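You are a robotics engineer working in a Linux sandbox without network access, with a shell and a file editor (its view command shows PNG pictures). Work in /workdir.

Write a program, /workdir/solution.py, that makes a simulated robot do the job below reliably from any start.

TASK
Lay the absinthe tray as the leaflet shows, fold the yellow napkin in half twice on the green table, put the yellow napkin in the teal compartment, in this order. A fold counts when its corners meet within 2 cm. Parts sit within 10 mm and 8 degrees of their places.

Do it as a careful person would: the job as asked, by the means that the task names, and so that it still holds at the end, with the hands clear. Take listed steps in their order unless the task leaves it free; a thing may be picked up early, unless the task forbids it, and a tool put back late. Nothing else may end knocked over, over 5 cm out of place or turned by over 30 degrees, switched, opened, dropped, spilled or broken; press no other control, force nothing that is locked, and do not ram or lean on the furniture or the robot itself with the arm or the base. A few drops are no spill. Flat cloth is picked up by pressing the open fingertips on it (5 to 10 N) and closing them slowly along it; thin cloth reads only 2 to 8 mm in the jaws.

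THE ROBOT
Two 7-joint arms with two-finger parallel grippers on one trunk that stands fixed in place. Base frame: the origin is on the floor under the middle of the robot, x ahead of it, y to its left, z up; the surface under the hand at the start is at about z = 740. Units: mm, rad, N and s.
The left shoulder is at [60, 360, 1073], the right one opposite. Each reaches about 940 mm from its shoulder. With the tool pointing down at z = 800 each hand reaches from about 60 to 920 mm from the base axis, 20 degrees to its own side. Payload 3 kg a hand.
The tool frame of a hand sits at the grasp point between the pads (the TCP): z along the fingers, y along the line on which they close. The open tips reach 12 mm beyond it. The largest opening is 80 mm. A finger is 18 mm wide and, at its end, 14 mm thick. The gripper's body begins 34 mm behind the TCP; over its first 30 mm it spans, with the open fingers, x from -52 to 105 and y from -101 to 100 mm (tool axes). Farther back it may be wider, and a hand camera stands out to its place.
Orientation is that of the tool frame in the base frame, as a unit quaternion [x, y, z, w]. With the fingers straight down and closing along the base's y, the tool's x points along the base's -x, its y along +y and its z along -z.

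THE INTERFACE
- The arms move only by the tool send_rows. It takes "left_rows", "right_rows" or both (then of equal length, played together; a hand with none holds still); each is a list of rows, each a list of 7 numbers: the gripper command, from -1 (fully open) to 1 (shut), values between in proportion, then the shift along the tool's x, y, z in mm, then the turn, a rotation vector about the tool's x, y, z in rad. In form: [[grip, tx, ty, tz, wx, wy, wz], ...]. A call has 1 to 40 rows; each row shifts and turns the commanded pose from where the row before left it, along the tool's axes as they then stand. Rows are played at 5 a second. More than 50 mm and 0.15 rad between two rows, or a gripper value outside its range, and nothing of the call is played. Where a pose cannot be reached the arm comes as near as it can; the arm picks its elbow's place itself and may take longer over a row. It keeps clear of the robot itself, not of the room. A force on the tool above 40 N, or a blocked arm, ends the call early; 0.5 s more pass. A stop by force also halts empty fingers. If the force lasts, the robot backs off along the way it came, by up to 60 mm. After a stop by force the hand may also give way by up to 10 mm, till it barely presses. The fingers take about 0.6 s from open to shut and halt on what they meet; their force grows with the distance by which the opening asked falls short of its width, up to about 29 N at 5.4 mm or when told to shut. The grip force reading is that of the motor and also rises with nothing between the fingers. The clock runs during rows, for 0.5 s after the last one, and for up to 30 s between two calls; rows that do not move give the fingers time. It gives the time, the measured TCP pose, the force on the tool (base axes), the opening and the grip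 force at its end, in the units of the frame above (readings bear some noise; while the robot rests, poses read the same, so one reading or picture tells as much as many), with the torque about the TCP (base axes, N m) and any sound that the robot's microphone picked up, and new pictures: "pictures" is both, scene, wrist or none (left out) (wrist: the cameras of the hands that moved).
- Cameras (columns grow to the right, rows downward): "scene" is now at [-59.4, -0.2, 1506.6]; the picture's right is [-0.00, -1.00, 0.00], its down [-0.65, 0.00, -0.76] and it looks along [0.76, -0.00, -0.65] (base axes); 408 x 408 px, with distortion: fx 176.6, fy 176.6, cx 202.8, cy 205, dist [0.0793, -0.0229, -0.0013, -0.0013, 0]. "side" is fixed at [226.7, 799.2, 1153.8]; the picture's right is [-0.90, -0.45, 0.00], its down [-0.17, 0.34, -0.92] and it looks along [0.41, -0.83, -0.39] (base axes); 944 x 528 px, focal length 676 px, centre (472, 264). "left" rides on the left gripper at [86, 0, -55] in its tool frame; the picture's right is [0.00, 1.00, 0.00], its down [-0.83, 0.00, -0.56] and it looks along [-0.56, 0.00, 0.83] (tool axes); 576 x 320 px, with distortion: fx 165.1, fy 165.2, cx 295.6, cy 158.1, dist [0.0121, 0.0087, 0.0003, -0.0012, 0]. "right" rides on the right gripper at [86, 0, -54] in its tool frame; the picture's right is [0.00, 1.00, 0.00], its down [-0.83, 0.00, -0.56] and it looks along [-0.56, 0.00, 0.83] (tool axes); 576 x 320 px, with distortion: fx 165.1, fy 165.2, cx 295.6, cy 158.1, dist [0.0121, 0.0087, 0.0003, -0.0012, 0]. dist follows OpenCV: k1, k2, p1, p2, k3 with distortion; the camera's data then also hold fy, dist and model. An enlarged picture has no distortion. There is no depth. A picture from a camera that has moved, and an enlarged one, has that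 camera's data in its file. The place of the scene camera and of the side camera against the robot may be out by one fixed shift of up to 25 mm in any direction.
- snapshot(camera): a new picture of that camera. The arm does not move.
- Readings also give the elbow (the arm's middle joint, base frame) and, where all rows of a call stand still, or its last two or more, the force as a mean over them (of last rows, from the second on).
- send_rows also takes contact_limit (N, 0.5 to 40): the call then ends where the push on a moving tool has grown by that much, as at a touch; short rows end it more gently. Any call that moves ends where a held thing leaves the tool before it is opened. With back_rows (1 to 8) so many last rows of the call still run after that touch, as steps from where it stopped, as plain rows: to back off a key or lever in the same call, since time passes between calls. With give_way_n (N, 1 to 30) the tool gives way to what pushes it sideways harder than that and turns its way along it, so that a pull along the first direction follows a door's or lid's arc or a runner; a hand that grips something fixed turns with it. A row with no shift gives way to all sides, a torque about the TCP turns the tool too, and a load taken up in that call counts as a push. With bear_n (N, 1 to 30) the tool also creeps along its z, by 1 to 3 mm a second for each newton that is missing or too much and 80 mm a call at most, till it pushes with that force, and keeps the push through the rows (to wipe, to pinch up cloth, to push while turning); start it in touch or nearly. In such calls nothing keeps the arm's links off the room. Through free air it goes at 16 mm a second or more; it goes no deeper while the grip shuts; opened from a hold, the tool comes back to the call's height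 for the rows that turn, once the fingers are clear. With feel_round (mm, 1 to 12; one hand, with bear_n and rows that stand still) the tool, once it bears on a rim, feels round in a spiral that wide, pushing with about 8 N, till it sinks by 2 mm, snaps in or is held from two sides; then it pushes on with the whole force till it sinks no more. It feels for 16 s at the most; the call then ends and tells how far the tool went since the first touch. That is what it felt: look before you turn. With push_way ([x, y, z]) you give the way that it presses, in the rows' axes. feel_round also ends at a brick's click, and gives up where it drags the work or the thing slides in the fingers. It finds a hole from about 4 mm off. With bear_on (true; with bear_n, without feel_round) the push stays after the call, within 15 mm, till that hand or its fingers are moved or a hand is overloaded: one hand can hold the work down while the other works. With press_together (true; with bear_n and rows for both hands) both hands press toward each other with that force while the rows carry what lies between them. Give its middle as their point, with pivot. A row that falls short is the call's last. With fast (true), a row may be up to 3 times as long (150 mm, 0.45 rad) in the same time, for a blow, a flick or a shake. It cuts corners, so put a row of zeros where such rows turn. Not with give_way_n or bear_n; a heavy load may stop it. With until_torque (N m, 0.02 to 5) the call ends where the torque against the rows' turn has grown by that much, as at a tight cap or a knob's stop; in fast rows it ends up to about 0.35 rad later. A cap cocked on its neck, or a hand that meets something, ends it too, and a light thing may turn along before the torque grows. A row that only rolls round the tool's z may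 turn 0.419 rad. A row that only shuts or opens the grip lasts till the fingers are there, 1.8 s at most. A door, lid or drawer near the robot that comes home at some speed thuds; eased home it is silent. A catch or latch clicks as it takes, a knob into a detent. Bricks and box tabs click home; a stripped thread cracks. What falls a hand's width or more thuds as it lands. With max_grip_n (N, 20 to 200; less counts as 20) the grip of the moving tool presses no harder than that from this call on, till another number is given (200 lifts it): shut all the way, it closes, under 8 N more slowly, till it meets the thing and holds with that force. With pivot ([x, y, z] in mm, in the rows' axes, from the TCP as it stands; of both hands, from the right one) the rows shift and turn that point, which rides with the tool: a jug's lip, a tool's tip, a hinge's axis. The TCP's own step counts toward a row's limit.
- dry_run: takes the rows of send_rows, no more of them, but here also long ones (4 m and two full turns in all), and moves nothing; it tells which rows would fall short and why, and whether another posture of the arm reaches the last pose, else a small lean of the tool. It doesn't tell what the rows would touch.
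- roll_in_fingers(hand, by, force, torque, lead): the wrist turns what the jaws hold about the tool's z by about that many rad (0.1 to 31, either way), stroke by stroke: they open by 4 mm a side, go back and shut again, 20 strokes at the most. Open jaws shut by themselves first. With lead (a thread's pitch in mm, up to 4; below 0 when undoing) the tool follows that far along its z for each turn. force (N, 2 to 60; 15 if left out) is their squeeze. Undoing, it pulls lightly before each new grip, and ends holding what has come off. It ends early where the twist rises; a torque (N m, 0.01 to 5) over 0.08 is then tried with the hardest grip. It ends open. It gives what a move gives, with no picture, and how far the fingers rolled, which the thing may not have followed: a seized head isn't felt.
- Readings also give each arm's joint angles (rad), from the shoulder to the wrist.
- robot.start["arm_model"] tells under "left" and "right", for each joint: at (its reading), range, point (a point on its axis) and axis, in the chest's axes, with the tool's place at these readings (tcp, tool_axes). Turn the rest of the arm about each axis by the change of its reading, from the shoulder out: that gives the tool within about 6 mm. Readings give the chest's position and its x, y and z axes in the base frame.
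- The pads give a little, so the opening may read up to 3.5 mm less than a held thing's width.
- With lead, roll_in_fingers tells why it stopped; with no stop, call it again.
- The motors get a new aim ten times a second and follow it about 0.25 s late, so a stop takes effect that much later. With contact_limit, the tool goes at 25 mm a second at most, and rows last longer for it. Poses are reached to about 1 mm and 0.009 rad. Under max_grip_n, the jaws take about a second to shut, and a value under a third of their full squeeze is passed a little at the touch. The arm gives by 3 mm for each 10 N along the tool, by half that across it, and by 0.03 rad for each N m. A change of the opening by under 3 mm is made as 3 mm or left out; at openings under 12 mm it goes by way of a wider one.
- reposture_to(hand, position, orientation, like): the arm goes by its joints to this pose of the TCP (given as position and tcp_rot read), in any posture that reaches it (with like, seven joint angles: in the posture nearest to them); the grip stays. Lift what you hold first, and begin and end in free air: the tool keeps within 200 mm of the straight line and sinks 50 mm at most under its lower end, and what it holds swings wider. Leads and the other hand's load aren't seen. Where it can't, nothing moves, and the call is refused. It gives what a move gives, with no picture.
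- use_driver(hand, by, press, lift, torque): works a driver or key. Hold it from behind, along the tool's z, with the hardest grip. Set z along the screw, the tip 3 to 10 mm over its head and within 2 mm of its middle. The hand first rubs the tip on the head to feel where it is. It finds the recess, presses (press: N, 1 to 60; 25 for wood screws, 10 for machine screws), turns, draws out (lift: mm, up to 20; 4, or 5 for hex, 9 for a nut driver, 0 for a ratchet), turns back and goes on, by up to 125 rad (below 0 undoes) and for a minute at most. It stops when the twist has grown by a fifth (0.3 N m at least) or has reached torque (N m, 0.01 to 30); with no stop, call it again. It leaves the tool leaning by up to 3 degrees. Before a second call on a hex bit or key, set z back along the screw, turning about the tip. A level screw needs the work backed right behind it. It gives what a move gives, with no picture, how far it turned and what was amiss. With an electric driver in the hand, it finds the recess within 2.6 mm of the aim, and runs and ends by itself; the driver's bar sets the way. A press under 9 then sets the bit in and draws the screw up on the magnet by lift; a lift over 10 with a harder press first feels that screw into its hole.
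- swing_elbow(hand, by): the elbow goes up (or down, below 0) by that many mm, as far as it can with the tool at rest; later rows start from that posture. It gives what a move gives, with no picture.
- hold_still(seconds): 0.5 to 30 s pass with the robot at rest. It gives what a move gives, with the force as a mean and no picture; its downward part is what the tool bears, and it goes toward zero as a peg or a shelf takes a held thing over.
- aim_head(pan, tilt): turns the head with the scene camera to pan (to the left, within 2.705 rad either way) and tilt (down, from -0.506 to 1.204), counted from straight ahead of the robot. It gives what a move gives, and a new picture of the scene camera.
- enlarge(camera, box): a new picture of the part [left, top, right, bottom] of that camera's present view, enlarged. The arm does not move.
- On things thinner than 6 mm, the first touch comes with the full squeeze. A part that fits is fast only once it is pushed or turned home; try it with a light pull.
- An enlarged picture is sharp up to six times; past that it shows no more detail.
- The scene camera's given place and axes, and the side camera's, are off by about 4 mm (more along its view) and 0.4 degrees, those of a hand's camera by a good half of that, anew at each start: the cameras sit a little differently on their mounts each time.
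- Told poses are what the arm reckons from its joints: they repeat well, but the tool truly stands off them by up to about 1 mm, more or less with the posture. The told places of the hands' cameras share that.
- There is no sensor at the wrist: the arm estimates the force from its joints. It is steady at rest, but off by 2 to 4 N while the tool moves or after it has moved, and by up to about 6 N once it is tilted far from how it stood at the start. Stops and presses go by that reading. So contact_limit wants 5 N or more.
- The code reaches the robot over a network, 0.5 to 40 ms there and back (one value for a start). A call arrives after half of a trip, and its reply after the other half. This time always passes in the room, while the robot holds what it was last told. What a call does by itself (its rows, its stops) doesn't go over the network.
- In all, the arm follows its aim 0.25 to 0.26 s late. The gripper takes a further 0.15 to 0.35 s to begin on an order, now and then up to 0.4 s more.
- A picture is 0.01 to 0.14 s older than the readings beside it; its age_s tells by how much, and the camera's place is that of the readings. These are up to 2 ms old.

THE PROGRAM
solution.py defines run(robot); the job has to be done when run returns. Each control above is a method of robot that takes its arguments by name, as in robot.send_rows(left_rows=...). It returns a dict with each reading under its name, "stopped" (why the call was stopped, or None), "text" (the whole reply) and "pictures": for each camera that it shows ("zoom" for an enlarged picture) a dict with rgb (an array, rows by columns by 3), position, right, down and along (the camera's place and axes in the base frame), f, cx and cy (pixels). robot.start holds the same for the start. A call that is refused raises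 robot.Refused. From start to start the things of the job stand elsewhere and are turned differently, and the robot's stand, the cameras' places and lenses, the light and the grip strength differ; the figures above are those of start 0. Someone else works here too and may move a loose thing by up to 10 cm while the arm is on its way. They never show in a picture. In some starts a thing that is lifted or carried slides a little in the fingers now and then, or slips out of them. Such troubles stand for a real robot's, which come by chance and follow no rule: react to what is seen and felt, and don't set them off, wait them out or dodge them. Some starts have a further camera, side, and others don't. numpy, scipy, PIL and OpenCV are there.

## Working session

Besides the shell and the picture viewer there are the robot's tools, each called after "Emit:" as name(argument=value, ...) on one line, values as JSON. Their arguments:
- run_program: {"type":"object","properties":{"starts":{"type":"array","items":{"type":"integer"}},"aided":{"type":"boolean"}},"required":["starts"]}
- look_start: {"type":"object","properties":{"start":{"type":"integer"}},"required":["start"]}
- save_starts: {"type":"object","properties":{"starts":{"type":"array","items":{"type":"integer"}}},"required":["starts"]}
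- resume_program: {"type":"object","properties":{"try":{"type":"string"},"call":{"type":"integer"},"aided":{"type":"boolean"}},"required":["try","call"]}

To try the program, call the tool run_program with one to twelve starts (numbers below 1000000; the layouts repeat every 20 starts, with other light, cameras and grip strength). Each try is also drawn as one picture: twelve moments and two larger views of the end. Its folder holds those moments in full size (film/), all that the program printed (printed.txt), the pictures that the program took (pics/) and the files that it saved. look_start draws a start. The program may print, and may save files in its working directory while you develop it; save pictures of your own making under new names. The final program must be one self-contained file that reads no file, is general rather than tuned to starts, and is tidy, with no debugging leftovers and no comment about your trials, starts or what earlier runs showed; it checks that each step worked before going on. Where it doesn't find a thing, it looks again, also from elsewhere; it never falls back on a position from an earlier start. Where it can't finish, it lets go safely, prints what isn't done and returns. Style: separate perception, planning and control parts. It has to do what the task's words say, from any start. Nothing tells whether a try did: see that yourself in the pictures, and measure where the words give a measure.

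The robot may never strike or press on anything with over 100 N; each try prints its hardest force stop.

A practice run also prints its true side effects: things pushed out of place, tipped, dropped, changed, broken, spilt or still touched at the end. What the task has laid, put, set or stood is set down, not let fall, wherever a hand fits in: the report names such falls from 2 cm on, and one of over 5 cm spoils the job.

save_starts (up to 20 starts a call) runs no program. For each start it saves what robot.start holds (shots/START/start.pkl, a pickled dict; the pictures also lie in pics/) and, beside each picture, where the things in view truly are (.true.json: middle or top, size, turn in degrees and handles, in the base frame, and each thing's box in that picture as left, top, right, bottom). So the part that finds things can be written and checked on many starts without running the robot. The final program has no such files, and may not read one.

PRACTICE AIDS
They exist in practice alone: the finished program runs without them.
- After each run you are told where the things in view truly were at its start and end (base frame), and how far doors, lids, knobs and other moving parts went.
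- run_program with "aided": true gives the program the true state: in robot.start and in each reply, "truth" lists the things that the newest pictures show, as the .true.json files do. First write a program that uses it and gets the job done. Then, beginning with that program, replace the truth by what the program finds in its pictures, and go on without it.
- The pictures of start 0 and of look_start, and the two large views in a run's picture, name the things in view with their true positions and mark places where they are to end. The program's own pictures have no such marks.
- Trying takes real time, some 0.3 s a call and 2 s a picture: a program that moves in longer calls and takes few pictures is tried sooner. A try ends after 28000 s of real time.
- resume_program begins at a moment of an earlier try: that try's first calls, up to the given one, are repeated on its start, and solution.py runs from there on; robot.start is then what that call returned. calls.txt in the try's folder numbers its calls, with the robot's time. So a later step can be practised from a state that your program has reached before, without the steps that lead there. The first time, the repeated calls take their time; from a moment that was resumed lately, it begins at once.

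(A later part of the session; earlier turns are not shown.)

Emit:
run_program(starts=[260,261,263,264,265,268,275,276,278,279,280,284], aided=true)

```text
start 260: the program ran to its end; ended at 32 s after 10 calls; force stops 0; side effects: wj linen is still touched; picture: runs/061_start260/film.png
truly, at the start (base frame, mm): walnut serving tray middle [602.0, -323.0, 751.0], turned -109.0 degrees; corked water carafe middle [806.0, 349.0, 794.0], turned 2.0 degrees; green-rimmed saucer middle [556.0, 222.0, 749.0], turned -172.0 degrees; absinthe glass middle [692.0, 263.0, 803.0], turned -173.0 degrees; slotted spoon middle [488.0, 363.0, 760.0], turned -179.0 degrees; sugar cube middle [726.0, 92.0, 748.0], turned 171.0 degrees; yellow napkin middle [566.0, 4.0, 740.0], its own corners [[403.0, 154.0, 741.0], [416.0, -148.0, 741.0], [720.0, -140.0, 741.0], [706.0, 162.0, 741.0]], 100% lying open; green table top [720.0, 0.0, 740.0], turned -90.0 degrees; teal compartment top [539.0, -302.0, 746.0], turned -109.0 degrees; spoon rest middle [507.0, 363.0, 749.0], turned -89.0 degrees
truly, at the end (base frame, mm): walnut serving tray middle [602.0, -323.0, 751.0], turned -109.0 degrees; corked water carafe middle [806.0, 349.0, 794.0], turned 2.0 degrees; green-rimmed saucer middle [556.0, 222.0, 749.0], turned -172.0 degrees; absinthe glass middle [692.0, 263.0, 803.0], turned -173.0 degrees; slotted spoon middle [488.0, 363.0, 760.0], turned -179.0 degrees; sugar cube middle [726.0, 92.0, 748.0], turned 171.0 degrees; yellow napkin middle [603.0, 47.0, 777.0], its own corners [[677.0, 196.0, 742.0], [464.0, -18.0, 741.0], [470.0, -30.0, 741.0], [676.0, 184.0, 741.0]], 31% lying open; green table top [720.0, 0.0, 740.0], turned -90.0 degrees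; teal compartment top [539.0, -302.0, 746.0], turned -109.0 degrees; leaflet middle [916.0, 17.0, 873.0], turned -89.0 degrees; spoon rest middle [507.0, 363.0, 749.0], turned -89.0 degrees
EXC

start 261: the program ran to its end; ended at 33 s after 10 calls; force stops 0; side effects: wj serving is still touched; wj linen is still touched; picture: runs/061_start261/film.png
truly, at the start (base frame, mm): walnut serving tray middle [505.0, -369.0, 751.0], turned -168.0 degrees; corked water carafe middle [699.0, 450.0, 794.0], turned -124.0 degrees; green-rimmed saucer middle [469.0, 252.0, 749.0], turned -116.0 degrees; absinthe glass middle [608.0, 264.0, 803.0], turned -152.0 degrees; slotted spoon middle [464.0, 412.0, 760.0], turned 166.0 degrees; sugar cube middle [714.0, 240.0, 748.0], turned 143.0 degrees; yellow napkin middle [516.0, 4.0, 740.0], its own corners [[353.0, 154.0, 741.0], [366.0, -148.0, 741.0], [670.0, -140.0, 741.0], [656.0, 162.0, 741.0]], 100% lying open; green table top [670.0, 0.0, 740.0], turned -90.0 degrees; teal compartment top [491.0, -305.0, 746.0], turned -168.0 degrees; spoon rest middle [482.0, 408.0, 749.0], turned -104.0 degrees; leaflet middle [812.0, -128.0, 873.0], turned -93.0 degrees
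truly, at the end (base frame, mm): walnut serving tray middle [522.0, -395.0, 751.0], turned -171.0 degrees; corked water carafe middle [699.0, 450.0, 794.0], turned -124.0 degrees; green-rimmed saucer middle [469.0, 252.0, 749.0], turned -116.0 degrees; absinthe glass middle [608.0, 264.0, 803.0], turned -152.0 degrees; slotted spoon middle [464.0, 412.0, 760.0], turned 166.0 degrees; sugar cube middle [714.0, 240.0, 748.0], turned 143.0 degrees; yellow napkin middle [483.0, -26.0, 758.0], its own corners [[544.0, 134.0, 742.0], [335.0, -86.0, 741.0], [337.0, -90.0, 741.0], [542.0, 124.0, 741.0]], 45% lying open; green table top [670.0, 0.0, 740.0], turned -90.0 degrees; teal compartment top [512.0, -329.0, 746.0], turned -171.0 degrees; leaflet middle [812.0, -128.0, 873.0], turned -93.0 degrees; spoon rest middle [482.0, 408.0, 749.0], turned -104.0 degrees
EXC

start 263: the program ran to its end; ended at 90 s after 35 calls; force stops 0; side effects: wj linen is still touched; picture: runs/061_start263/film.png
truly, at the start (base frame, mm): walnut serving tray middle [638.0, -368.0, 751.0], turned 100.0 degrees; corked water carafe middle [754.0, 332.0, 794.0], turned 29.0 degrees; green-rimmed saucer middle [451.0, 242.0, 749.0], turned -73.0 degrees; absinthe glass middle [671.0, 218.0, 803.0], turned 71.0 degrees; slotted spoon middle [580.0, 422.0, 760.0], turned -176.0 degrees; sugar cube middle [426.0, 374.0, 748.0], turned -91.0 degrees; yellow napkin middle [566.0, 4.0, 740.0], its own corners [[403.0, 154.0, 741.0], [416.0, -148.0, 741.0], [720.0, -141.0, 741.0], [706.0, 162.0, 741.0]], 100% lying open; green table top [720.0, 0.0, 740.0], turned -90.0 degrees; teal compartment top [703.0, -356.0, 746.0], turned 100.0 degrees; spoon rest middle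 [599.0, 424.0, 749.0], turned -86.0 degrees; leaflet middle [897.0, 8.0, 873.0], turned -84.0 degrees
truly, at the end (base frame, mm): walnut serving tray middle [638.0, -368.0, 751.0], turned 100.0 degrees; corked water carafe middle [754.0, 332.0, 794.0], turned 29.0 degrees; green-rimmed saucer middle [451.0, 242.0, 749.0], turned -73.0 degrees; absinthe glass middle [701.0, 201.0, 775.0], turned 29.0 degrees; slotted spoon middle [580.0, 422.0, 760.0], turned -176.0 degrees; sugar cube middle [426.0, 374.0, 748.0], turned -91.0 degrees; yellow napkin middle [511.0, -8.0, 762.0], its own corners [[423.0, -9.0, 741.0], [414.0, -1.0, 743.0], [414.0, -4.0, 741.0], [426.0, -14.0, 742.0]], 24% lying open; green table top [720.0, 0.0, 740.0], turned -90.0 degrees; teal compartment top [703.0, -356.0, 746.0], turned 100.0 degrees; leaflet middle [897.0, 8.0, 873.0], turned -84.0 degrees; spoon rest middle [599.0, 424.0, 749.0], turned -86.0 degrees
EXC

start 264: the program ran to its end; ended at 126 s after 47 calls; force stops 0; side effects: wj linen is still touched; picture: runs/061_start264/film.png
truly, at the start (base frame, mm): walnut serving tray middle [656.0, -367.0, 751.0], turned -104.0 degrees; corked water carafe middle [804.0, 340.0, 794.0], turned -155.0 degrees; green-rimmed saucer middle [481.0, 226.0, 749.0], turned 16.0 degrees; absinthe glass middle [694.0, 286.0, 803.0], turned -21.0 degrees; slotted spoon middle [551.0, 387.0, 760.0], turned 178.0 degrees; sugar cube middle [593.0, 308.0, 748.0], turned 170.0 degrees; yellow napkin middle [616.0, 4.0, 740.0], its own corners [[453.0, 154.0, 741.0], [466.0, -148.0, 741.0], [770.0, -141.0, 741.0], [756.0, 162.0, 741.0]], 100% lying open; green table top [770.0, 0.0, 740.0], turned -90.0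 degrees; teal compartment top [591.0, -351.0, 746.0], turned -104.0 degrees; spoon rest middle [570.0, 386.0, 749.0], turned -92.0 degrees; leaflet middle [883.0, 65.0, 873.0], turned -88.0 degrees
truly, at the end (base frame, mm): walnut serving tray middle [656.0, -367.0, 751.0], turned -104.0 degrees; corked water carafe middle [804.0, 340.0, 794.0], turned -155.0 degrees; green-rimmed saucer middle [481.0, 226.0, 749.0], turned 16.0 degrees; absinthe glass middle [694.0, 286.0, 803.0], turned -21.0 degrees; slotted spoon middle [551.0, 387.0, 760.0], turned 178.0 degrees; sugar cube middle [593.0, 308.0, 748.0], turned 170.0 degrees; yellow napkin middle [553.0, -27.0, 766.0], its own corners [[463.0, -14.0, 741.0], [461.0, -25.0, 744.0], [463.0, -30.0, 743.0], [459.0, -21.0, 741.0]], 22% lying open; green table top [770.0, 0.0, 740.0], turned -90.0 degrees; teal compartment top [591.0, -351.0, 746.0], turned -104.0 degrees; leaflet middle [883.0, 65.0, 873.0], turned -88.0 degrees; spoon rest middle [570.0, 386.0, 749.0], turned -92.0 degrees
EXC

start 265: the program ran to its end; ended at 106 s after 40 calls; force stops 0; side effects: wj linen is still touched; picture: runs/061_start265/film.png
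truly, at the start (base frame, mm): walnut serving tray middle [605.0, -377.0, 751.0], turned -17.0 degrees; corked water carafe middle [696.0, 284.0, 794.0], turned -79.0 degrees; green-rimmed saucer middle [504.0, 263.0, 749.0], turned -80.0 degrees; absinthe glass middle [518.0, 469.0, 803.0], turned -133.0 degrees; slotted spoon middle [601.0, 375.0, 760.0], turned 180.0 degrees; sugar cube middle [718.0, 182.0, 748.0], turned 168.0 degrees; yellow napkin middle [650.0, 3.0, 740.0], its own corners [[483.0, 149.0, 741.0], [504.0, -153.0, 741.0], [808.0, -137.0, 741.0], [786.0, 165.0, 741.0]], 100% lying open; green table top [770.0, 0.0, 740.0], turned -90.0 degrees; teal compartment top [586.0, -440.0, 746.0], turned -17.0 degrees; spoon rest middle [620.0, 375.0, 749.0], turned -90.0 degrees
truly, at the end (base frame, mm): walnut serving tray middle [605.0, -377.0, 751.0], turned -17.0 degrees; corked water carafe middle [696.0, 284.0, 794.0], turned -79.0 degrees; green-rimmed saucer middle [504.0, 263.0, 749.0], turned -80.0 degrees; absinthe glass middle [518.0, 469.0, 803.0], turned -133.0 degrees; slotted spoon middle [601.0, 375.0, 760.0], turned 180.0 degrees; sugar cube middle [718.0, 182.0, 748.0], turned 168.0 degrees; yellow napkin middle [570.0, 47.0, 746.0], its own corners [[470.0, 55.0, 741.0], [468.0, 47.0, 743.0], [474.0, 42.0, 742.0], [471.0, 45.0, 741.0]], 25% lying open; green table top [770.0, 0.0, 740.0], turned -90.0 degrees; teal compartment top [586.0, -440.0, 746.0], turned -17.0 degrees; spoon rest middle [620.0, 375.0, 749.0], turned -90.0 degrees; leaflet middle [938.0, -11.0, 873.0], turned -84.0 degrees
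EXC

start 268: the program ran to its end; ended at 34 s after 10 calls; force stops 0; side effects: wj linen is still touched; picture: runs/061_start268/film.png
truly, at the start (base frame, mm): walnut serving tray middle [672.0, -430.0, 751.0], turned -85.0 degrees; corked water carafe middle [768.0, 220.0, 794.0], turned 40.0 degrees; green-rimmed saucer middle [542.0, 170.0, 749.0], turned -91.0 degrees; absinthe glass middle [613.0, 420.0, 803.0], turned -74.0 degrees; slotted spoon middle [651.0, 325.0, 760.0], turned 180.0 degrees; sugar cube middle [566.0, 251.0, 748.0], turned 2.0 degrees; yellow napkin middle [650.0, -15.0, 740.0], its own corners [[490.0, 137.0, 741.0], [499.0, -164.0, 741.0], [802.0, -160.0, 741.0], [790.0, 142.0, 741.0]], 100% lying open; green table top [820.0, -50.0, 740.0], turned -90.0 degrees; teal compartment top [606.0, -435.0, 746.0], turned -85.0 degrees; spoon rest middle [670.0, 325.0, 749.0], turned -90.0 degrees
truly, at the end (base frame, mm): walnut serving tray middle [672.0, -430.0, 751.0], turned -85.0 degrees; corked water carafe middle [768.0, 220.0, 794.0], turned 40.0 degrees; green-rimmed saucer middle [542.0, 170.0, 749.0], turned -91.0 degrees; absinthe glass middle [613.0, 420.0, 803.0], turned -74.0 degrees; slotted spoon middle [651.0, 325.0, 760.0], turned 180.0 degrees; sugar cube middle [566.0, 251.0, 748.0], turned 2.0 degrees; yellow napkin middle [610.0, 36.0, 746.0], its own corners [[662.0, 201.0, 741.0], [459.0, -24.0, 741.0], [461.0, -31.0, 741.0], [663.0, 190.0, 741.0]], 50% lying open; green table top [820.0, -50.0, 740.0], turned -90.0 degrees; teal compartment top [606.0, -435.0, 746.0], turned -85.0 degrees; spoon rest middle [670.0, 325.0, 749.0], turned -90.0 degrees; leaflet middle [1043.0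, -94.0, 873.0], turned -92.0 degrees
EXC

start 275: the program ran to its end; ended at 11 s after 4 calls; force stops 1, the hardest at 54 N; side effects: wj abs glass is still touched; picture: runs/061_start275/film.png
truly, at the start (base frame, mm): walnut serving tray middle [714.0, -431.0, 751.0], turned -134.0 degrees; corked water carafe middle [783.0, 160.0, 794.0], turned -89.0 degrees; green-rimmed saucer middle [554.0, 225.0, 749.0], turned -180.0 degrees; absinthe glass middle [689.0, 157.0, 803.0], turned -100.0 degrees; slotted spoon middle [689.0, 346.0, 760.0], turned -164.0 degrees; sugar cube middle [807.0, 54.0, 749.0], turned -4.0 degrees; yellow napkin middle [666.0, -46.0, 740.0], its own corners [[503.0, 104.0, 741.0], [516.0, -198.0, 741.0], [820.0, -190.0, 741.0], [806.0, 112.0, 741.0]], 100% lying open; green table top [820.0, -50.0, 740.0], turned -90.0 degrees; teal compartment top [666.0, -385.0, 746.0], turned -134.0 degrees; spoon rest middle [707.0, 351.0, 749.0], turned -74.0 degrees; leaflet middle [965.0, 36.0, 873.0], turned -93.0 degrees
truly, at the end (base frame, mm): walnut serving tray middle [714.0, -431.0, 751.0], turned -134.0 degrees; corked water carafe middle [783.0, 160.0, 794.0], turned -89.0 degrees; green-rimmed saucer middle [554.0, 225.0, 749.0], turned -180.0 degrees; absinthe glass middle [729.0, 141.0, 805.0], turned -96.0 degrees; slotted spoon middle [689.0, 346.0, 760.0], turned -164.0 degrees; sugar cube middle [807.0, 54.0, 749.0], turned -4.0 degrees; yellow napkin middle [666.0, -46.0, 740.0], its own corners [[503.0, 104.0, 741.0], [516.0, -198.0, 741.0], [820.0, -190.0, 741.0], [806.0, 112.0, 741.0]], 100% lying open; green table top [820.0, -50.0, 740.0], turned -90.0 degrees; teal compartment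 top [666.0, -385.0, 746.0], turned -134.0 degrees; spoon rest middle [707.0, 351.0, 749.0], turned -74.0 degrees; leaflet middle [965.0, 36.0, 873.0], turned -93.0 degrees
EXC

start 276: the program ran to its end; ended at 190 s after 78 calls; force stops 0; side effects: none; picture: runs/061_start276/film.png
truly, at the start (base frame, mm): walnut serving tray middle [512.0, -321.0, 751.0], turned -108.0 degrees; corked water carafe middle [667.0, 34.0, 794.0], turned -122.0 degrees; green-rimmed saucer middle [380.0, 252.0, 749.0], turned -102.0 degrees; absinthe glass middle [553.0, 250.0, 803.0], turned -118.0 degrees; slotted spoon middle [449.0, 366.0, 760.0], turned 177.0 degrees; sugar cube middle [411.0, 94.0, 749.0], turned 61.0 degrees; yellow napkin middle [466.0, 4.0, 740.0], its own corners [[303.0, 154.0, 741.0], [316.0, -148.0, 741.0], [620.0, -140.0, 741.0], [606.0, 162.0, 741.0]], 100% lying open; green table top [620.0, 0.0, 740.0], turned -90.0 degrees; teal compartment top [450.0, -300.0, 746.0], turned -108.0 degrees; leaflet middle [853.0, 12.0, 873.0], turned -89.0 degrees; spoon rest middle [468.0, 365.0, 749.0], turned -93.0 degrees
truly, at the end (base frame, mm): walnut serving tray middle [512.0, -321.0, 751.0], turned -108.0 degrees; corked water carafe middle [667.0, 34.0, 794.0], turned -122.0 degrees; green-rimmed saucer middle [380.0, 252.0, 749.0], turned -102.0 degrees; absinthe glass middle [570.0, 235.0, 775.0], turned -135.0 degrees; slotted spoon middle [449.0, 366.0, 760.0], turned 177.0 degrees; sugar cube middle [468.0, 138.0, 748.0], turned 135.0 degrees; yellow napkin middle [337.0, 97.0, 746.0], its own corners [[254.0, 139.0, 741.0], [248.0, 145.0, 738.0], [248.0, 114.0, 753.0], [271.0, 111.0, 742.0]], 28% lying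 open; green table top [620.0, 0.0, 740.0], turned -90.0 degrees; teal compartment top [450.0, -300.0, 746.0], turned -108.0 degrees; spoon rest middle [468.0, 365.0, 749.0], turned -93.0 degrees

start 278: the program ran to its end; ended at 31 s after 10 calls; force stops 0; side effects: wj linen is still touched; picture: runs/061_start278/film.png
truly, at the start (base frame, mm): walnut serving tray middle [584.0, -408.0, 751.0], turned -163.0 degrees; corked water carafe middle [656.0, 218.0, 794.0], turned 92.0 degrees; green-rimmed saucer middle [439.0, 247.0, 749.0], turned 176.0 degrees; absinthe glass middle [709.0, 380.0, 803.0], turned -34.0 degrees; slotted spoon middle [436.0, 395.0, 760.0], turned 161.0 degrees; sugar cube middle [531.0, 63.0, 749.0], turned 179.0 degrees; yellow napkin middle [516.0, 4.0, 740.0], its own corners [[353.0, 154.0, 741.0], [366.0, -148.0, 741.0], [670.0, -141.0, 741.0], [656.0, 162.0, 741.0]], 100% lying open; green table top [670.0, 0.0, 740.0], turned -90.0 degrees; teal compartment top [565.0, -345.0, 746.0], turned -163.0 degrees; spoon rest middle [454.0, 389.0, 749.0], turned -109.0 degrees; leaflet middle [884.0, 79.0, 873.0], turned -87.0 degrees
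truly, at the end (base frame, mm): walnut serving tray middle [584.0, -408.0, 751.0], turned -163.0 degrees; corked water carafe middle [656.0, 218.0, 794.0], turned 92.0 degrees; green-rimmed saucer middle [439.0, 247.0, 749.0], turned 176.0 degrees; absinthe glass middle [709.0, 380.0, 803.0], turned -34.0 degrees; slotted spoon middle [436.0, 395.0, 760.0], turned 161.0 degrees; sugar cube middle [550.0, 66.0, 748.0], turned 9.0 degrees; yellow napkin middle [503.0, 13.0, 761.0], its own corners [[563.0, 174.0, 742.0], [356.0, -46.0, 741.0], [360.0, -58.0, 741.0], [560.0, 162.0, 741.0]], 45% lying open; green table top [670.0, 0.0, 740.0], turned -90.0 degrees; teal compartment top [565.0, -345.0, 746.0], turned -163.0 degrees; leaflet middle [884.0, 79.0, 873.0], turned -87.0 degrees; spoon rest middle [454.0, 389.0, 749.0], turned -109.0 degrees
EXC

start 279: the program ran to its end; ended at 37 s after 10 calls; force stops 0; side effects: wj linen is still touched; picture: runs/061_start279/film.png
truly, at the start (base frame, mm): walnut serving tray middle [637.0, -381.0, 751.0], turned -22.0 degrees; corked water carafe middle [810.0, 212.0, 794.0], turned 175.0 degrees; green-rimmed saucer middle [526.0, 243.0, 749.0], turned -25.0 degrees; absinthe glass middle [634.0, 485.0, 803.0], turned 75.0 degrees; slotted spoon middle [543.0, 376.0, 760.0], turned 177.0 degrees; sugar cube middle [776.0, 412.0, 748.0], turned 60.0 degrees; yellow napkin middle [616.0, 4.0, 740.0], its own corners [[453.0, 154.0, 741.0], [466.0, -148.0, 741.0], [770.0, -141.0, 741.0], [756.0, 162.0, 741.0]], 100% lying open; green table top [770.0, 0.0, 740.0], turned -90.0 degrees; teal compartment top [612.0, -442.0, 746.0], turned -22.0 degrees; spoon rest middle [562.0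, 375.0, 749.0], turned -93.0 degrees
truly, at the end (base frame, mm): walnut serving tray middle [637.0, -381.0, 751.0], turned -22.0 degrees; corked water carafe middle [810.0, 212.0, 794.0], turned 175.0 degrees; green-rimmed saucer middle [526.0, 243.0, 749.0], turned -25.0 degrees; absinthe glass middle [634.0, 485.0, 803.0], turned 75.0 degrees; slotted spoon middle [543.0, 376.0, 760.0], turned 177.0 degrees; sugar cube middle [776.0, 412.0, 748.0], turned 60.0 degrees; yellow napkin middle [544.0, -6.0, 768.0], its own corners [[605.0, 154.0, 741.0], [397.0, -66.0, 741.0], [410.0, -87.0, 741.0], [611.0, 136.0, 741.0]], 39% lying open; green table top [770.0, 0.0, 740.0], turned -90.0 degrees; teal compartment top [612.0, -442.0, 746.0], turned -22.0 degrees; spoon rest middle [562.0, 375.0, 749.0], turned -93.0 degrees; leaflet middle [983.0, -56.0, 873.0], turned -81.0 degrees
EXC

start 280: the program ran to its end; ended at 33 s after 10 calls; force stops 0; side effects: wj linen is still touched; picture: runs/061_start280/film.png
truly, at the start (base frame, mm): walnut serving tray middle [602.0, -323.0, 751.0], turned -109.0 degrees; corked water carafe middle [806.0, 349.0, 794.0], turned 2.0 degrees; green-rimmed saucer middle [556.0, 222.0, 749.0], turned -172.0 degrees; absinthe glass middle [692.0, 263.0, 803.0], turned -173.0 degrees; slotted spoon middle [488.0, 363.0, 760.0], turned -179.0 degrees; sugar cube middle [726.0, 92.0, 748.0], turned 171.0 degrees; yellow napkin middle [566.0, 4.0, 740.0], its own corners [[403.0, 154.0, 741.0], [416.0, -148.0, 741.0], [720.0, -140.0, 741.0], [706.0, 162.0, 741.0]], 100% lying open; green table top [720.0, 0.0, 740.0], turned -90.0 degrees; teal compartment top [539.0, -302.0, 746.0], turned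 -109.0 degrees; spoon rest middle [507.0, 363.0, 749.0], turned -89.0 degrees; leaflet middle [916.0, 17.0, 873.0], turned -89.0 degrees
truly, at the end (base frame, mm): walnut serving tray middle [602.0, -323.0, 751.0], turned -109.0 degrees; corked water carafe middle [806.0, 349.0, 794.0], turned 2.0 degrees; green-rimmed saucer middle [556.0, 222.0, 749.0], turned -172.0 degrees; absinthe glass middle [692.0, 263.0, 803.0], turned -173.0 degrees; slotted spoon middle [488.0, 363.0, 760.0], turned -179.0 degrees; sugar cube middle [726.0, 92.0, 748.0], turned 171.0 degrees; yellow napkin middle [555.0, 91.0, 760.0], its own corners [[603.0, 249.0, 757.0], [408.0, 29.0, 741.0], [412.0, 20.0, 741.0], [611.0, 208.0, 756.0]], 42% lying open; green table top [720.0, 0.0, 740.0], turned -90.0 degrees; teal compartment top [539.0, -302.0, 746.0], turned -109.0 degrees; spoon rest middle [507.0, 363.0, 749.0], turned -89.0 degrees; leaflet middle [916.0, 17.0, 873.0], turned -89.0 degrees
EXC

start 284: the program ran to its end; ended at 35 s after 11 calls; force stops 0; side effects: wj linen is still touched; picture: runs/061_start284/film.png
truly, at the start (base frame, mm): walnut serving tray middle [656.0, -367.0, 751.0], turned -104.0 degrees; corked water carafe middle [804.0, 340.0, 794.0], turned -155.0 degrees; green-rimmed saucer middle [481.0, 226.0, 749.0], turned 16.0 degrees; absinthe glass middle [694.0, 286.0, 803.0], turned -21.0 degrees; slotted spoon middle [551.0, 387.0, 760.0], turned 178.0 degrees; sugar cube middle [593.0, 308.0, 748.0], turned 170.0 degrees; yellow napkin middle [616.0, 4.0, 740.0], its own corners [[453.0, 154.0, 741.0], [466.0, -148.0, 741.0], [770.0, -141.0, 741.0], [756.0, 162.0, 741.0]], 100% lying open; green table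 top [770.0, 0.0, 740.0], turned -90.0 degrees; teal compartment top [591.0, -351.0, 746.0], turned -104.0 degrees; spoon rest middle [570.0, 386.0, 749.0], turned -92.0 degrees
truly, at the end (base frame, mm): walnut serving tray middle [656.0, -367.0, 751.0], turned -104.0 degrees; corked water carafe middle [804.0, 340.0, 794.0], turned -155.0 degrees; green-rimmed saucer middle [481.0, 226.0, 749.0], turned 16.0 degrees; absinthe glass middle [694.0, 286.0, 803.0], turned -21.0 degrees; slotted spoon middle [551.0, 387.0, 760.0], turned 178.0 degrees; sugar cube middle [593.0, 308.0, 748.0], turned 170.0 degrees; yellow napkin middle [549.0, 29.0, 763.0], its own corners [[607.0, 189.0, 741.0], [401.0, -33.0, 741.0], [407.0, -42.0, 741.0], [615.0, 175.0, 741.0]], 41% lying open; green table top [770.0, 0.0, 740.0], turned -90.0 degrees; teal compartment top [591.0, -351.0, 746.0], turned -104.0 degrees; leaflet middle [883.0, 65.0, 873.0], turned -88.0 degrees; spoon rest middle [570.0, 386.0, 749.0], turned -92.0 degrees
EXC
```

```bash
cd /workdir; for d in runs/061*; do echo == $d; grep -v "^  File\|^    \|^Trace" $d/log.txt | cut -c1-200; done
```

```text
== runs/061_start260
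VAR 3
LANE F 370.0 [694.,-40.] cpu 0.2
  STOP left None [-63.1,62.,80.2] [713.4,125.,839.1,-2.4,-0.,0.6] ['left hand out of reach, approached as far as the arm can: row 10 (row 10: the arm is stretched; short by 4.0 mm and 0.017 rad)']
  STOP right None [-59.9,60.4,78.] [534.6,-65.7,837.1,0.8,0.,-0.6] ['left hand out of reach, approached as far as the arm can: row 10 (row 10: the arm is stretched; short by 4.0 mm and 0.017 rad)']
<run_path>.Trouble: the left hand fell short

== runs/061_start261
VAR 11
LANE F 320.0 [524.,-60.] cpu 0.3
  STOP left None [-0.3,-0.5,-4.] [505.9,136.8,921.7,-1.5,0.,-0.] []
  STOP right None [0.7,0.1,-4.3] [519.5,-122.6,921.6,1.6,0.,0.] []
  STOP left None [3.1,-4.2,44.5] [608.6,38.3,803.4,-2.4,0.,0.8] ['left hand out of reach, approached as far as the arm can: row 18 (row 18: the arm is stretched; short by 7.0 mm and 0.0 rad)']
  STOP right None [8.8,-8.5,44.6] [434.3,-154.1,803.7,0.8,0.,-0.8] ['left hand out of reach, approached as far as the arm can: row 18 (row 18: the arm is stretched; short by 7.0 mm and 0.0 rad)']
<run_path>.Trouble: the left hand fell short

== runs/061_start263
VAR 8
LANE F 370.0 [574.,-20.] cpu 0.3
  STOP left None [0.,0.,-4.3] [555.5,137.1,753.5,-1.5,-0.,-0.] []
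  STOP right None [-0.1,0.2,-4.] [567.2,-124.6,753.7,1.6,0.,0.] []
  MOVED glass [671.,218.,740.,1.2] [701.,201.,721.,0.5]
NAP strip S 306.3 [[154,-6,0],[-150,1,1],[-153,3,0],[149,2,0]] at [482.5,70.2,741.2] open 30.2 30.0 t 34.5
NAP pinch2 S 306.3 [[154,-6,0],[-150,1,1],[-153,3,0],[149,2,0]] at [482.5,70.2,741.2] open 3.6 3.4 t 77.5
  STOP left stopped in row 8 (right hand): the force on the tool changed by as muc [5.6,-5.6,-0.1] [466.3,56.1,931.5,-0.8,0.3,-0.] []
  STOP right stopped in row 8 (right hand): the force on the tool changed by as muc [-5.7,5.8,-1.4] [562.1,-36.8,928.7,2.4,0.3,-0.] []
LANE F 370.0 [568.,60.] cpu 0.2
  STOP left None [-19.1,-28.7,39.6] [501.6,78.4,804.5,-0.6,0.2,0.8] ['right hand out of reach, approached as far as the arm can: row 19 (row 19: the arm is stretched; short by 10.0 mm and 0.0 rad)']
  STOP right None [-27.2,-37.5,41.5] [588.1,-24.6,803.6,2.2,0.2,-0.8] ['right hand out of reach, approached as far as the arm can: row 19 (row 19: the arm is stretched; short by 10.0 mm and 0.0 rad)']
<run_path>.Trouble: the left hand fell short

== runs/061_start264
VAR 4
LANE F 420.0 [624.,-60.] cpu 0.3
  STOP left None [-1.3,0.3,-5.5] [605.3,136.8,919.9,-1.5,0.,-0.] []
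  STOP right None [-0.4,0.5,-4.7] [618.1,-123.1,921.,1.6,0.,0.] []
NAP strip S 307.0 [[154,-6,0],[-149,1,1],[-153,3,0],[148,2,0]] at [532.,29.,741.2] open 30.5 30.2 t 42.0
NAP pinch2 S 307.0 [[154,-6,0],[-149,1,1],[-153,3,0],[148,2,0]] at [532.,29.,741.2] open 3.5 2.5 t 77.7
  STOP left stopped in row 8 (left hand): the force on the tool changed by as much [5.8,-4.9,0.3] [515.9,14.5,930.6,-0.8,0.3,0.] []
  STOP right stopped in row 8 (left hand): the force on the tool changed by as much [-6.4,6.1,-1.1] [611.4,-77.,928.8,2.4,0.3,-0.] []
LANE F 420.0 [618.,60.] cpu 0.2
NAP lay_30_3 S 15.7 [[9,-5,0],[-6,0,1],[-4,3,0],[1,3,0]] at [488.2,11.,741.2] open 3.5 2.8 t 91.1
NAP lay_45_4 S 22.0 [[11,-9,-1],[-5,3,1],[-5,7,0],[-1,-1,-1]] at [483.5,18.,741.8] open 3.5 3.0 t 100.2
NAP lay_45_0 S 18.1 [[10,-5,-1],[-4,1,1],[-5,6,0],[-1,-2,-1]] at [484.,13.5,741.8] open 3.5 3.0 t 109.4
NAP lay_45_1 S 16.2 [[7,-5,-1],[-5,3,1],[-3,7,1],[0,-5,0]] at [483.2,10.2,742.2] open 3.2 2.5 t 118.3
  STOP left None [-31.3,-48.7,46.3] [539.5,57.6,810.7,-0.6,0.2,0.8] ['right hand out of reach, approached as far as the arm can: row 17 (row 17: the arm is stretched; short by 14.0 mm and 0.052 rad)']
  STOP right None [-39.2,-58.2,51.7] [626.,-44.5,814.3,2.2,0.2,-0.7] ['right hand out of reach, approached as far as the arm can: row 17 (row 17: the arm is stretched; short by 14.0 mm and 0.052 rad)'
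<run_path>.Trouble: the left hand fell short

== runs/061_start265
VAR 5
LANE F 420.0 [624.,-20.] cpu 0.2
  STOP right None [-0.7,-0.9,-4.2] [655.,-124.8,921.7,1.6,0.,-0.] []
NAP strip S 306.4 [[154,-7,0],[-149,-1,0],[-153,4,0],[148,3,0]] at [529.,70.8,741.] open 30.3 30.3 t 38.7
NAP pinch2 S 306.4 [[154,-7,0],[-149,-1,0],[-153,4,0],[148,3,0]] at [529.,70.8,741.] open 3.0 2.6 t 74.8
  STOP left stopped in row 7 (left hand): the force on the tool changed by as much [4.7,-5.9,0.5] [513.7,56.1,931.5,-0.8,0.3,0.] []
  STOP right stopped in row 7 (left hand): the force on the tool changed by as much [-5.6,6.2,-0.6] [609.2,-36.6,930.3,2.4,0.3,-0.] []
LANE F 420.0 [618.,100.] cpu 0.2
NAP lay_45_4 S 14.3 [[6,-7,-1],[-6,1,1],[-1,5,0],[1,1,-1]] at [482.,56.,741.8] open 3.3 2.6 t 87.8
NAP lay_45_0 S 15.6 [[6,-7,-1],[-4,0,1],[-2,7,0],[1,0,-1]] at [482.8,52.2,741.8] open 3.3 2.6 t 96.9
  STOP left None [-6.6,-9.,0.6] [564.1,137.9,770.7,-0.7,0.2,0.4] ['right hand out of reach, approached as far as the arm can: row 21 (row 21: the arm is stretched; short by 7.0 mm and 0.0 rad)']
  STOP right None [-10.3,-13.5,0.4] [655.,39.6,769.3,2.3,0.3,-0.4] ['right hand out of reach, approached as far as the arm can: row 21 (row 21: the arm is stretched; short by 7.0 mm and 0.0 rad)']
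<run_path>.Trouble: the right hand fell short

== runs/061_start268
VAR 1
LANE F 470.0 [674.,-20.] cpu 0.3
  STOP right None [0.3,0.,-4.1] [650.3,-142.,753.9,1.6,-0.,-0.] []
  STOP left None [-0.8,-0.8,-4.6] [640.2,118.4,920.8,-1.6,0.,0.] []
  STOP left None [-24.2,22.4,8.8] [739.9,97.,777.5,-2.4,0.,0.4] ['left hand out of reach, approached as far as the arm can: row 17 (row 17: the arm is stretched; short by 16.0 mm and 0.035 rad)']
  STOP right None [-13.5,14.5,-0.4] [570.4,-100.1,768.9,0.8,0.,-0.4] ['left hand out of reach, approached as far as the arm can: row 17 (row 17: the arm is stretched; short by 16.0 mm and 0.035 rad)']
<run_path>.Trouble: the left hand fell short

== runs/061_start275
VAR 0
LANE F 470.0 [674.,-100.] cpu 0.3
  STOP left stopped in row 7 (left hand): the force on the tool passed its limit a [5.6,-0.1,48.9] [660.6,87.9,805.9,-1.5,-0.1,-0.] []
  STOP right stopped in row 7 (left hand): the force on the tool passed its limit a [1.3,2.6,35.] [668.8,-171.4,792.,1.6,0.,0.] []
<run_path>.Trouble: stopped in row 7 (left hand): the force on the tool passed its limit at 54 N (the readings are from after the stop); the commanded pose is now the measured one

== runs/061_start276
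VAR 9
LANE F 270.0 [474.,40.] cpu 0.3
  STOP left stopped in row 14 (right hand): the held thing left the tool; the comm [0.9,-0.4,0.3] [456.1,137.1,753.8,-1.5,0.,0.] []
  STOP right stopped in row 14 (right hand): the held thing left the tool; the comm [0.3,0.2,0.2] [469.1,-122.9,754.,1.6,-0.,0.] []
  STOP right None [-0.1,-0.7,-4.] [469.6,-123.,921.8,1.6,-0.,0.] []
  MOVED glass [553.,250.,740.,-2.1] [570.,235.,721.,-2.4]
  MOVED cube [411.,94.,741.,1.1] [417.,104.,740.,1.9]
NAP strip S 302.1 [[152,-14,0],[-143,-10,0],[-150,-3,0],[140,27,0]] at [385.,122.8,741.] open 30.0 30.0 t 36.0
NAP pinch2 S 302.1 [[152,-14,0],[-143,-10,0],[-150,-3,0],[140,27,0]] at [385.,122.8,741.] open 2.1 3.6 t 76.2
  STOP left stopped in row 13 (left hand): the force on the tool changed by as muc [2.1,-2.3,-0.3] [365.5,112.4,930.4,-0.8,0.3,-0.] []
  STOP right stopped in row 13 (left hand): the force on the tool changed by as muc [-2.5,2.1,-0.6] [461.8,7.6,930.3,2.3,0.3,-0.] []
LANE F 270.0 [468.,100.] cpu 0.2
  MOVED cube [417.,104.,740.,1.9] [468.,138.,740.,2.4]
NAP lay_65_0 S 93.6 [[10,-13,-2],[-11,-32,-2],[-33,-3,-2],[35,48,7]] at [357.,72.2,743.2] open 2.1 3.8 t 91.0
NAP lay_30_3 S 53.9 [[16,-10,0],[-9,-20,0],[-30,9,0],[22,21,1]] at [348.,75.2,741.2] open 2.1 3.8 t 100.5
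NAP lay_45_4 S 44.3 [[10,-12,0],[-2,-19,1],[-25,10,0],[18,21,0]] at [341.8,74.5,741.2] open 2.1 3.8 t 111.7
NAP lay_45_0 S 51.4 [[13,-12,0],[-6,-21,0],[-28,10,0],[21,23,0]] at [348.,72.5,741.] open 2.1 3.8 t 121.0
NAP lay_45_1 S 50.3 [[0,-9,0],[7,-23,0],[-18,5,0],[11,27,1]] at [335.2,66.8,741.2] open 2.1 3.6 t 130.5
NAP lay_45_2 S 50.6 [[4,-10,0],[5,-24,0],[-20,7,0],[11,27,1]] at [344.2,72.8,741.2] open 2.1 3.8 t 141.5
NAP folded S 49.2 [[6,-10,0],[4,-22,0],[-21,5,0],[11,27,1]] at [341.8,74.2,741.2] open 30.2 80.0 t 156.3
NAP push S 49.2 [[6,-10,0],[4,-22,0],[-21,5,0],[11,27,1]] at [341.8,74.2,741.2] open 30.2 44.1 t 162.0
NAP push S 49.5 [[7,-9,0],[8,-22,0],[-22,2,-1],[7,28,1]] at [266.5,111.,741.] open 30.2 44.1 t 165.9
NAP push S 49.8 [[7,-8,0],[9,-21,-2],[-22,1,-2],[5,28,2]] at [235.5,122.2,739.5] open 30.2 44.1 t 167.4
NAP over S 49.8 [[7,-8,0],[9,-21,-2],[-21,1,-2],[5,28,2]] at [235.5,122.5,739.5] open 30.2 80.0 t 173.3
clamp lean 19 open 2.3
== runs/061_start278
VAR 2
LANE F 320.0 [564.,-40.] cpu 0.3
  STOP right None [0.4,-0.3,-4.] [518.9,-124.5,922.2,1.6,0.,0.] []
  STOP left None [-23.8,22.8,42.9] [631.3,77.9,801.4,-2.4,-0.,0.8] ['left hand out of reach, approached as far as the arm can: row 16 (row 16: the arm is stretched; short by 5.0 mm and 0.0 rad)']
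  STOP right None [-18.8,18.2,44.3] [454.1,-116.9,803.8,0.8,-0.,-0.8] ['left hand out of reach, approached as far as the arm can: row 16 (row 16: the arm is stretched; short by 5.0 mm and 0.0 rad)']
<run_path>.Trouble: the left hand fell short

== runs/061_start279
VAR 10
LANE F 420.0 [624.,-80.] cpu 0.2
  STOP left None [0.,-0.2,-4.] [605.6,137.4,753.4,-1.5,0.,-0.] []
  STOP left None [-0.8,1.,-5.7] [605.7,138.,919.6,-1.5,-0.,-0.] []
  STOP left None [-55.,54.5,64.1] [659.5,68.6,822.9,-2.4,-0.,0.7] ['left hand out of reach, approached as far as the arm can: row 13 (row 13: the arm is stretched; short by 14.0 mm and 0.035 rad)']
  STOP right None [-45.1,43.9,57.9] [488.4,-130.2,817.1,0.8,-0.,-0.7] ['left hand out of reach, approached as far as the arm can: row 13 (row 13: the arm is stretched; short by 14.0 mm and 0.035 rad)'
<run_path>.Trouble: the left hand fell short

== runs/061_start280
VAR 6
LANE F 370.0 [614.,40.] cpu 0.3
  STOP left None [-0.1,-0.1,-4.2] [556.1,138.5,753.1,-1.5,-0.,-0.] []
  STOP right None [0.5,0.1,-4.3] [567.7,-123.5,753.,1.6,0.,-0.] []
  STOP right None [-0.4,-1.5,-5.2] [567.5,-124.2,919.8,1.6,0.,-0.] []
  STOP left None [-28.7,27.4,43.7] [676.,161.5,802.8,-2.4,-0.,0.8] ['left hand out of reach, approached as far as the arm can: row 16 (row 16: the arm is stretched; short by 13.0 mm and 0.0 rad)']
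  STOP right None [-19.3,18.7,43.8] [504.,-35.4,802.8,0.8,0.,-0.8] ['left hand out of reach, approached as far as the arm can: row 16 (row 16: the arm is stretched; short by 13.0 mm and 0.0 rad)']
<run_path>.Trouble: the left hand fell short

== runs/061_start284
VAR 7
LANE F 420.0 [624.,-40.] cpu 0.2
  STOP left None [-2.2,0.3,-3.7] [604.1,138.2,923.,-1.5,0.,0.] []
  STOP left None [-39.3,37.1,57.1] [666.7,100.,816.7,-2.4,-0.,0.7] ['left hand out of reach, approached as far as the arm can: row 14 (row 14: the arm is stretched; short by 13.0 mm and 0.035 rad)']
  STOP right None [-28.1,28.1,51.1] [496.9,-97.8,809.5,0.8,0.,-0.7] ['left hand out of reach, approached as far as the arm can: row 14 (row 14: the arm is stretched; short by 13.0 mm and 0.035 rad)']
<run_path>.Trouble: the left hand fell short
```

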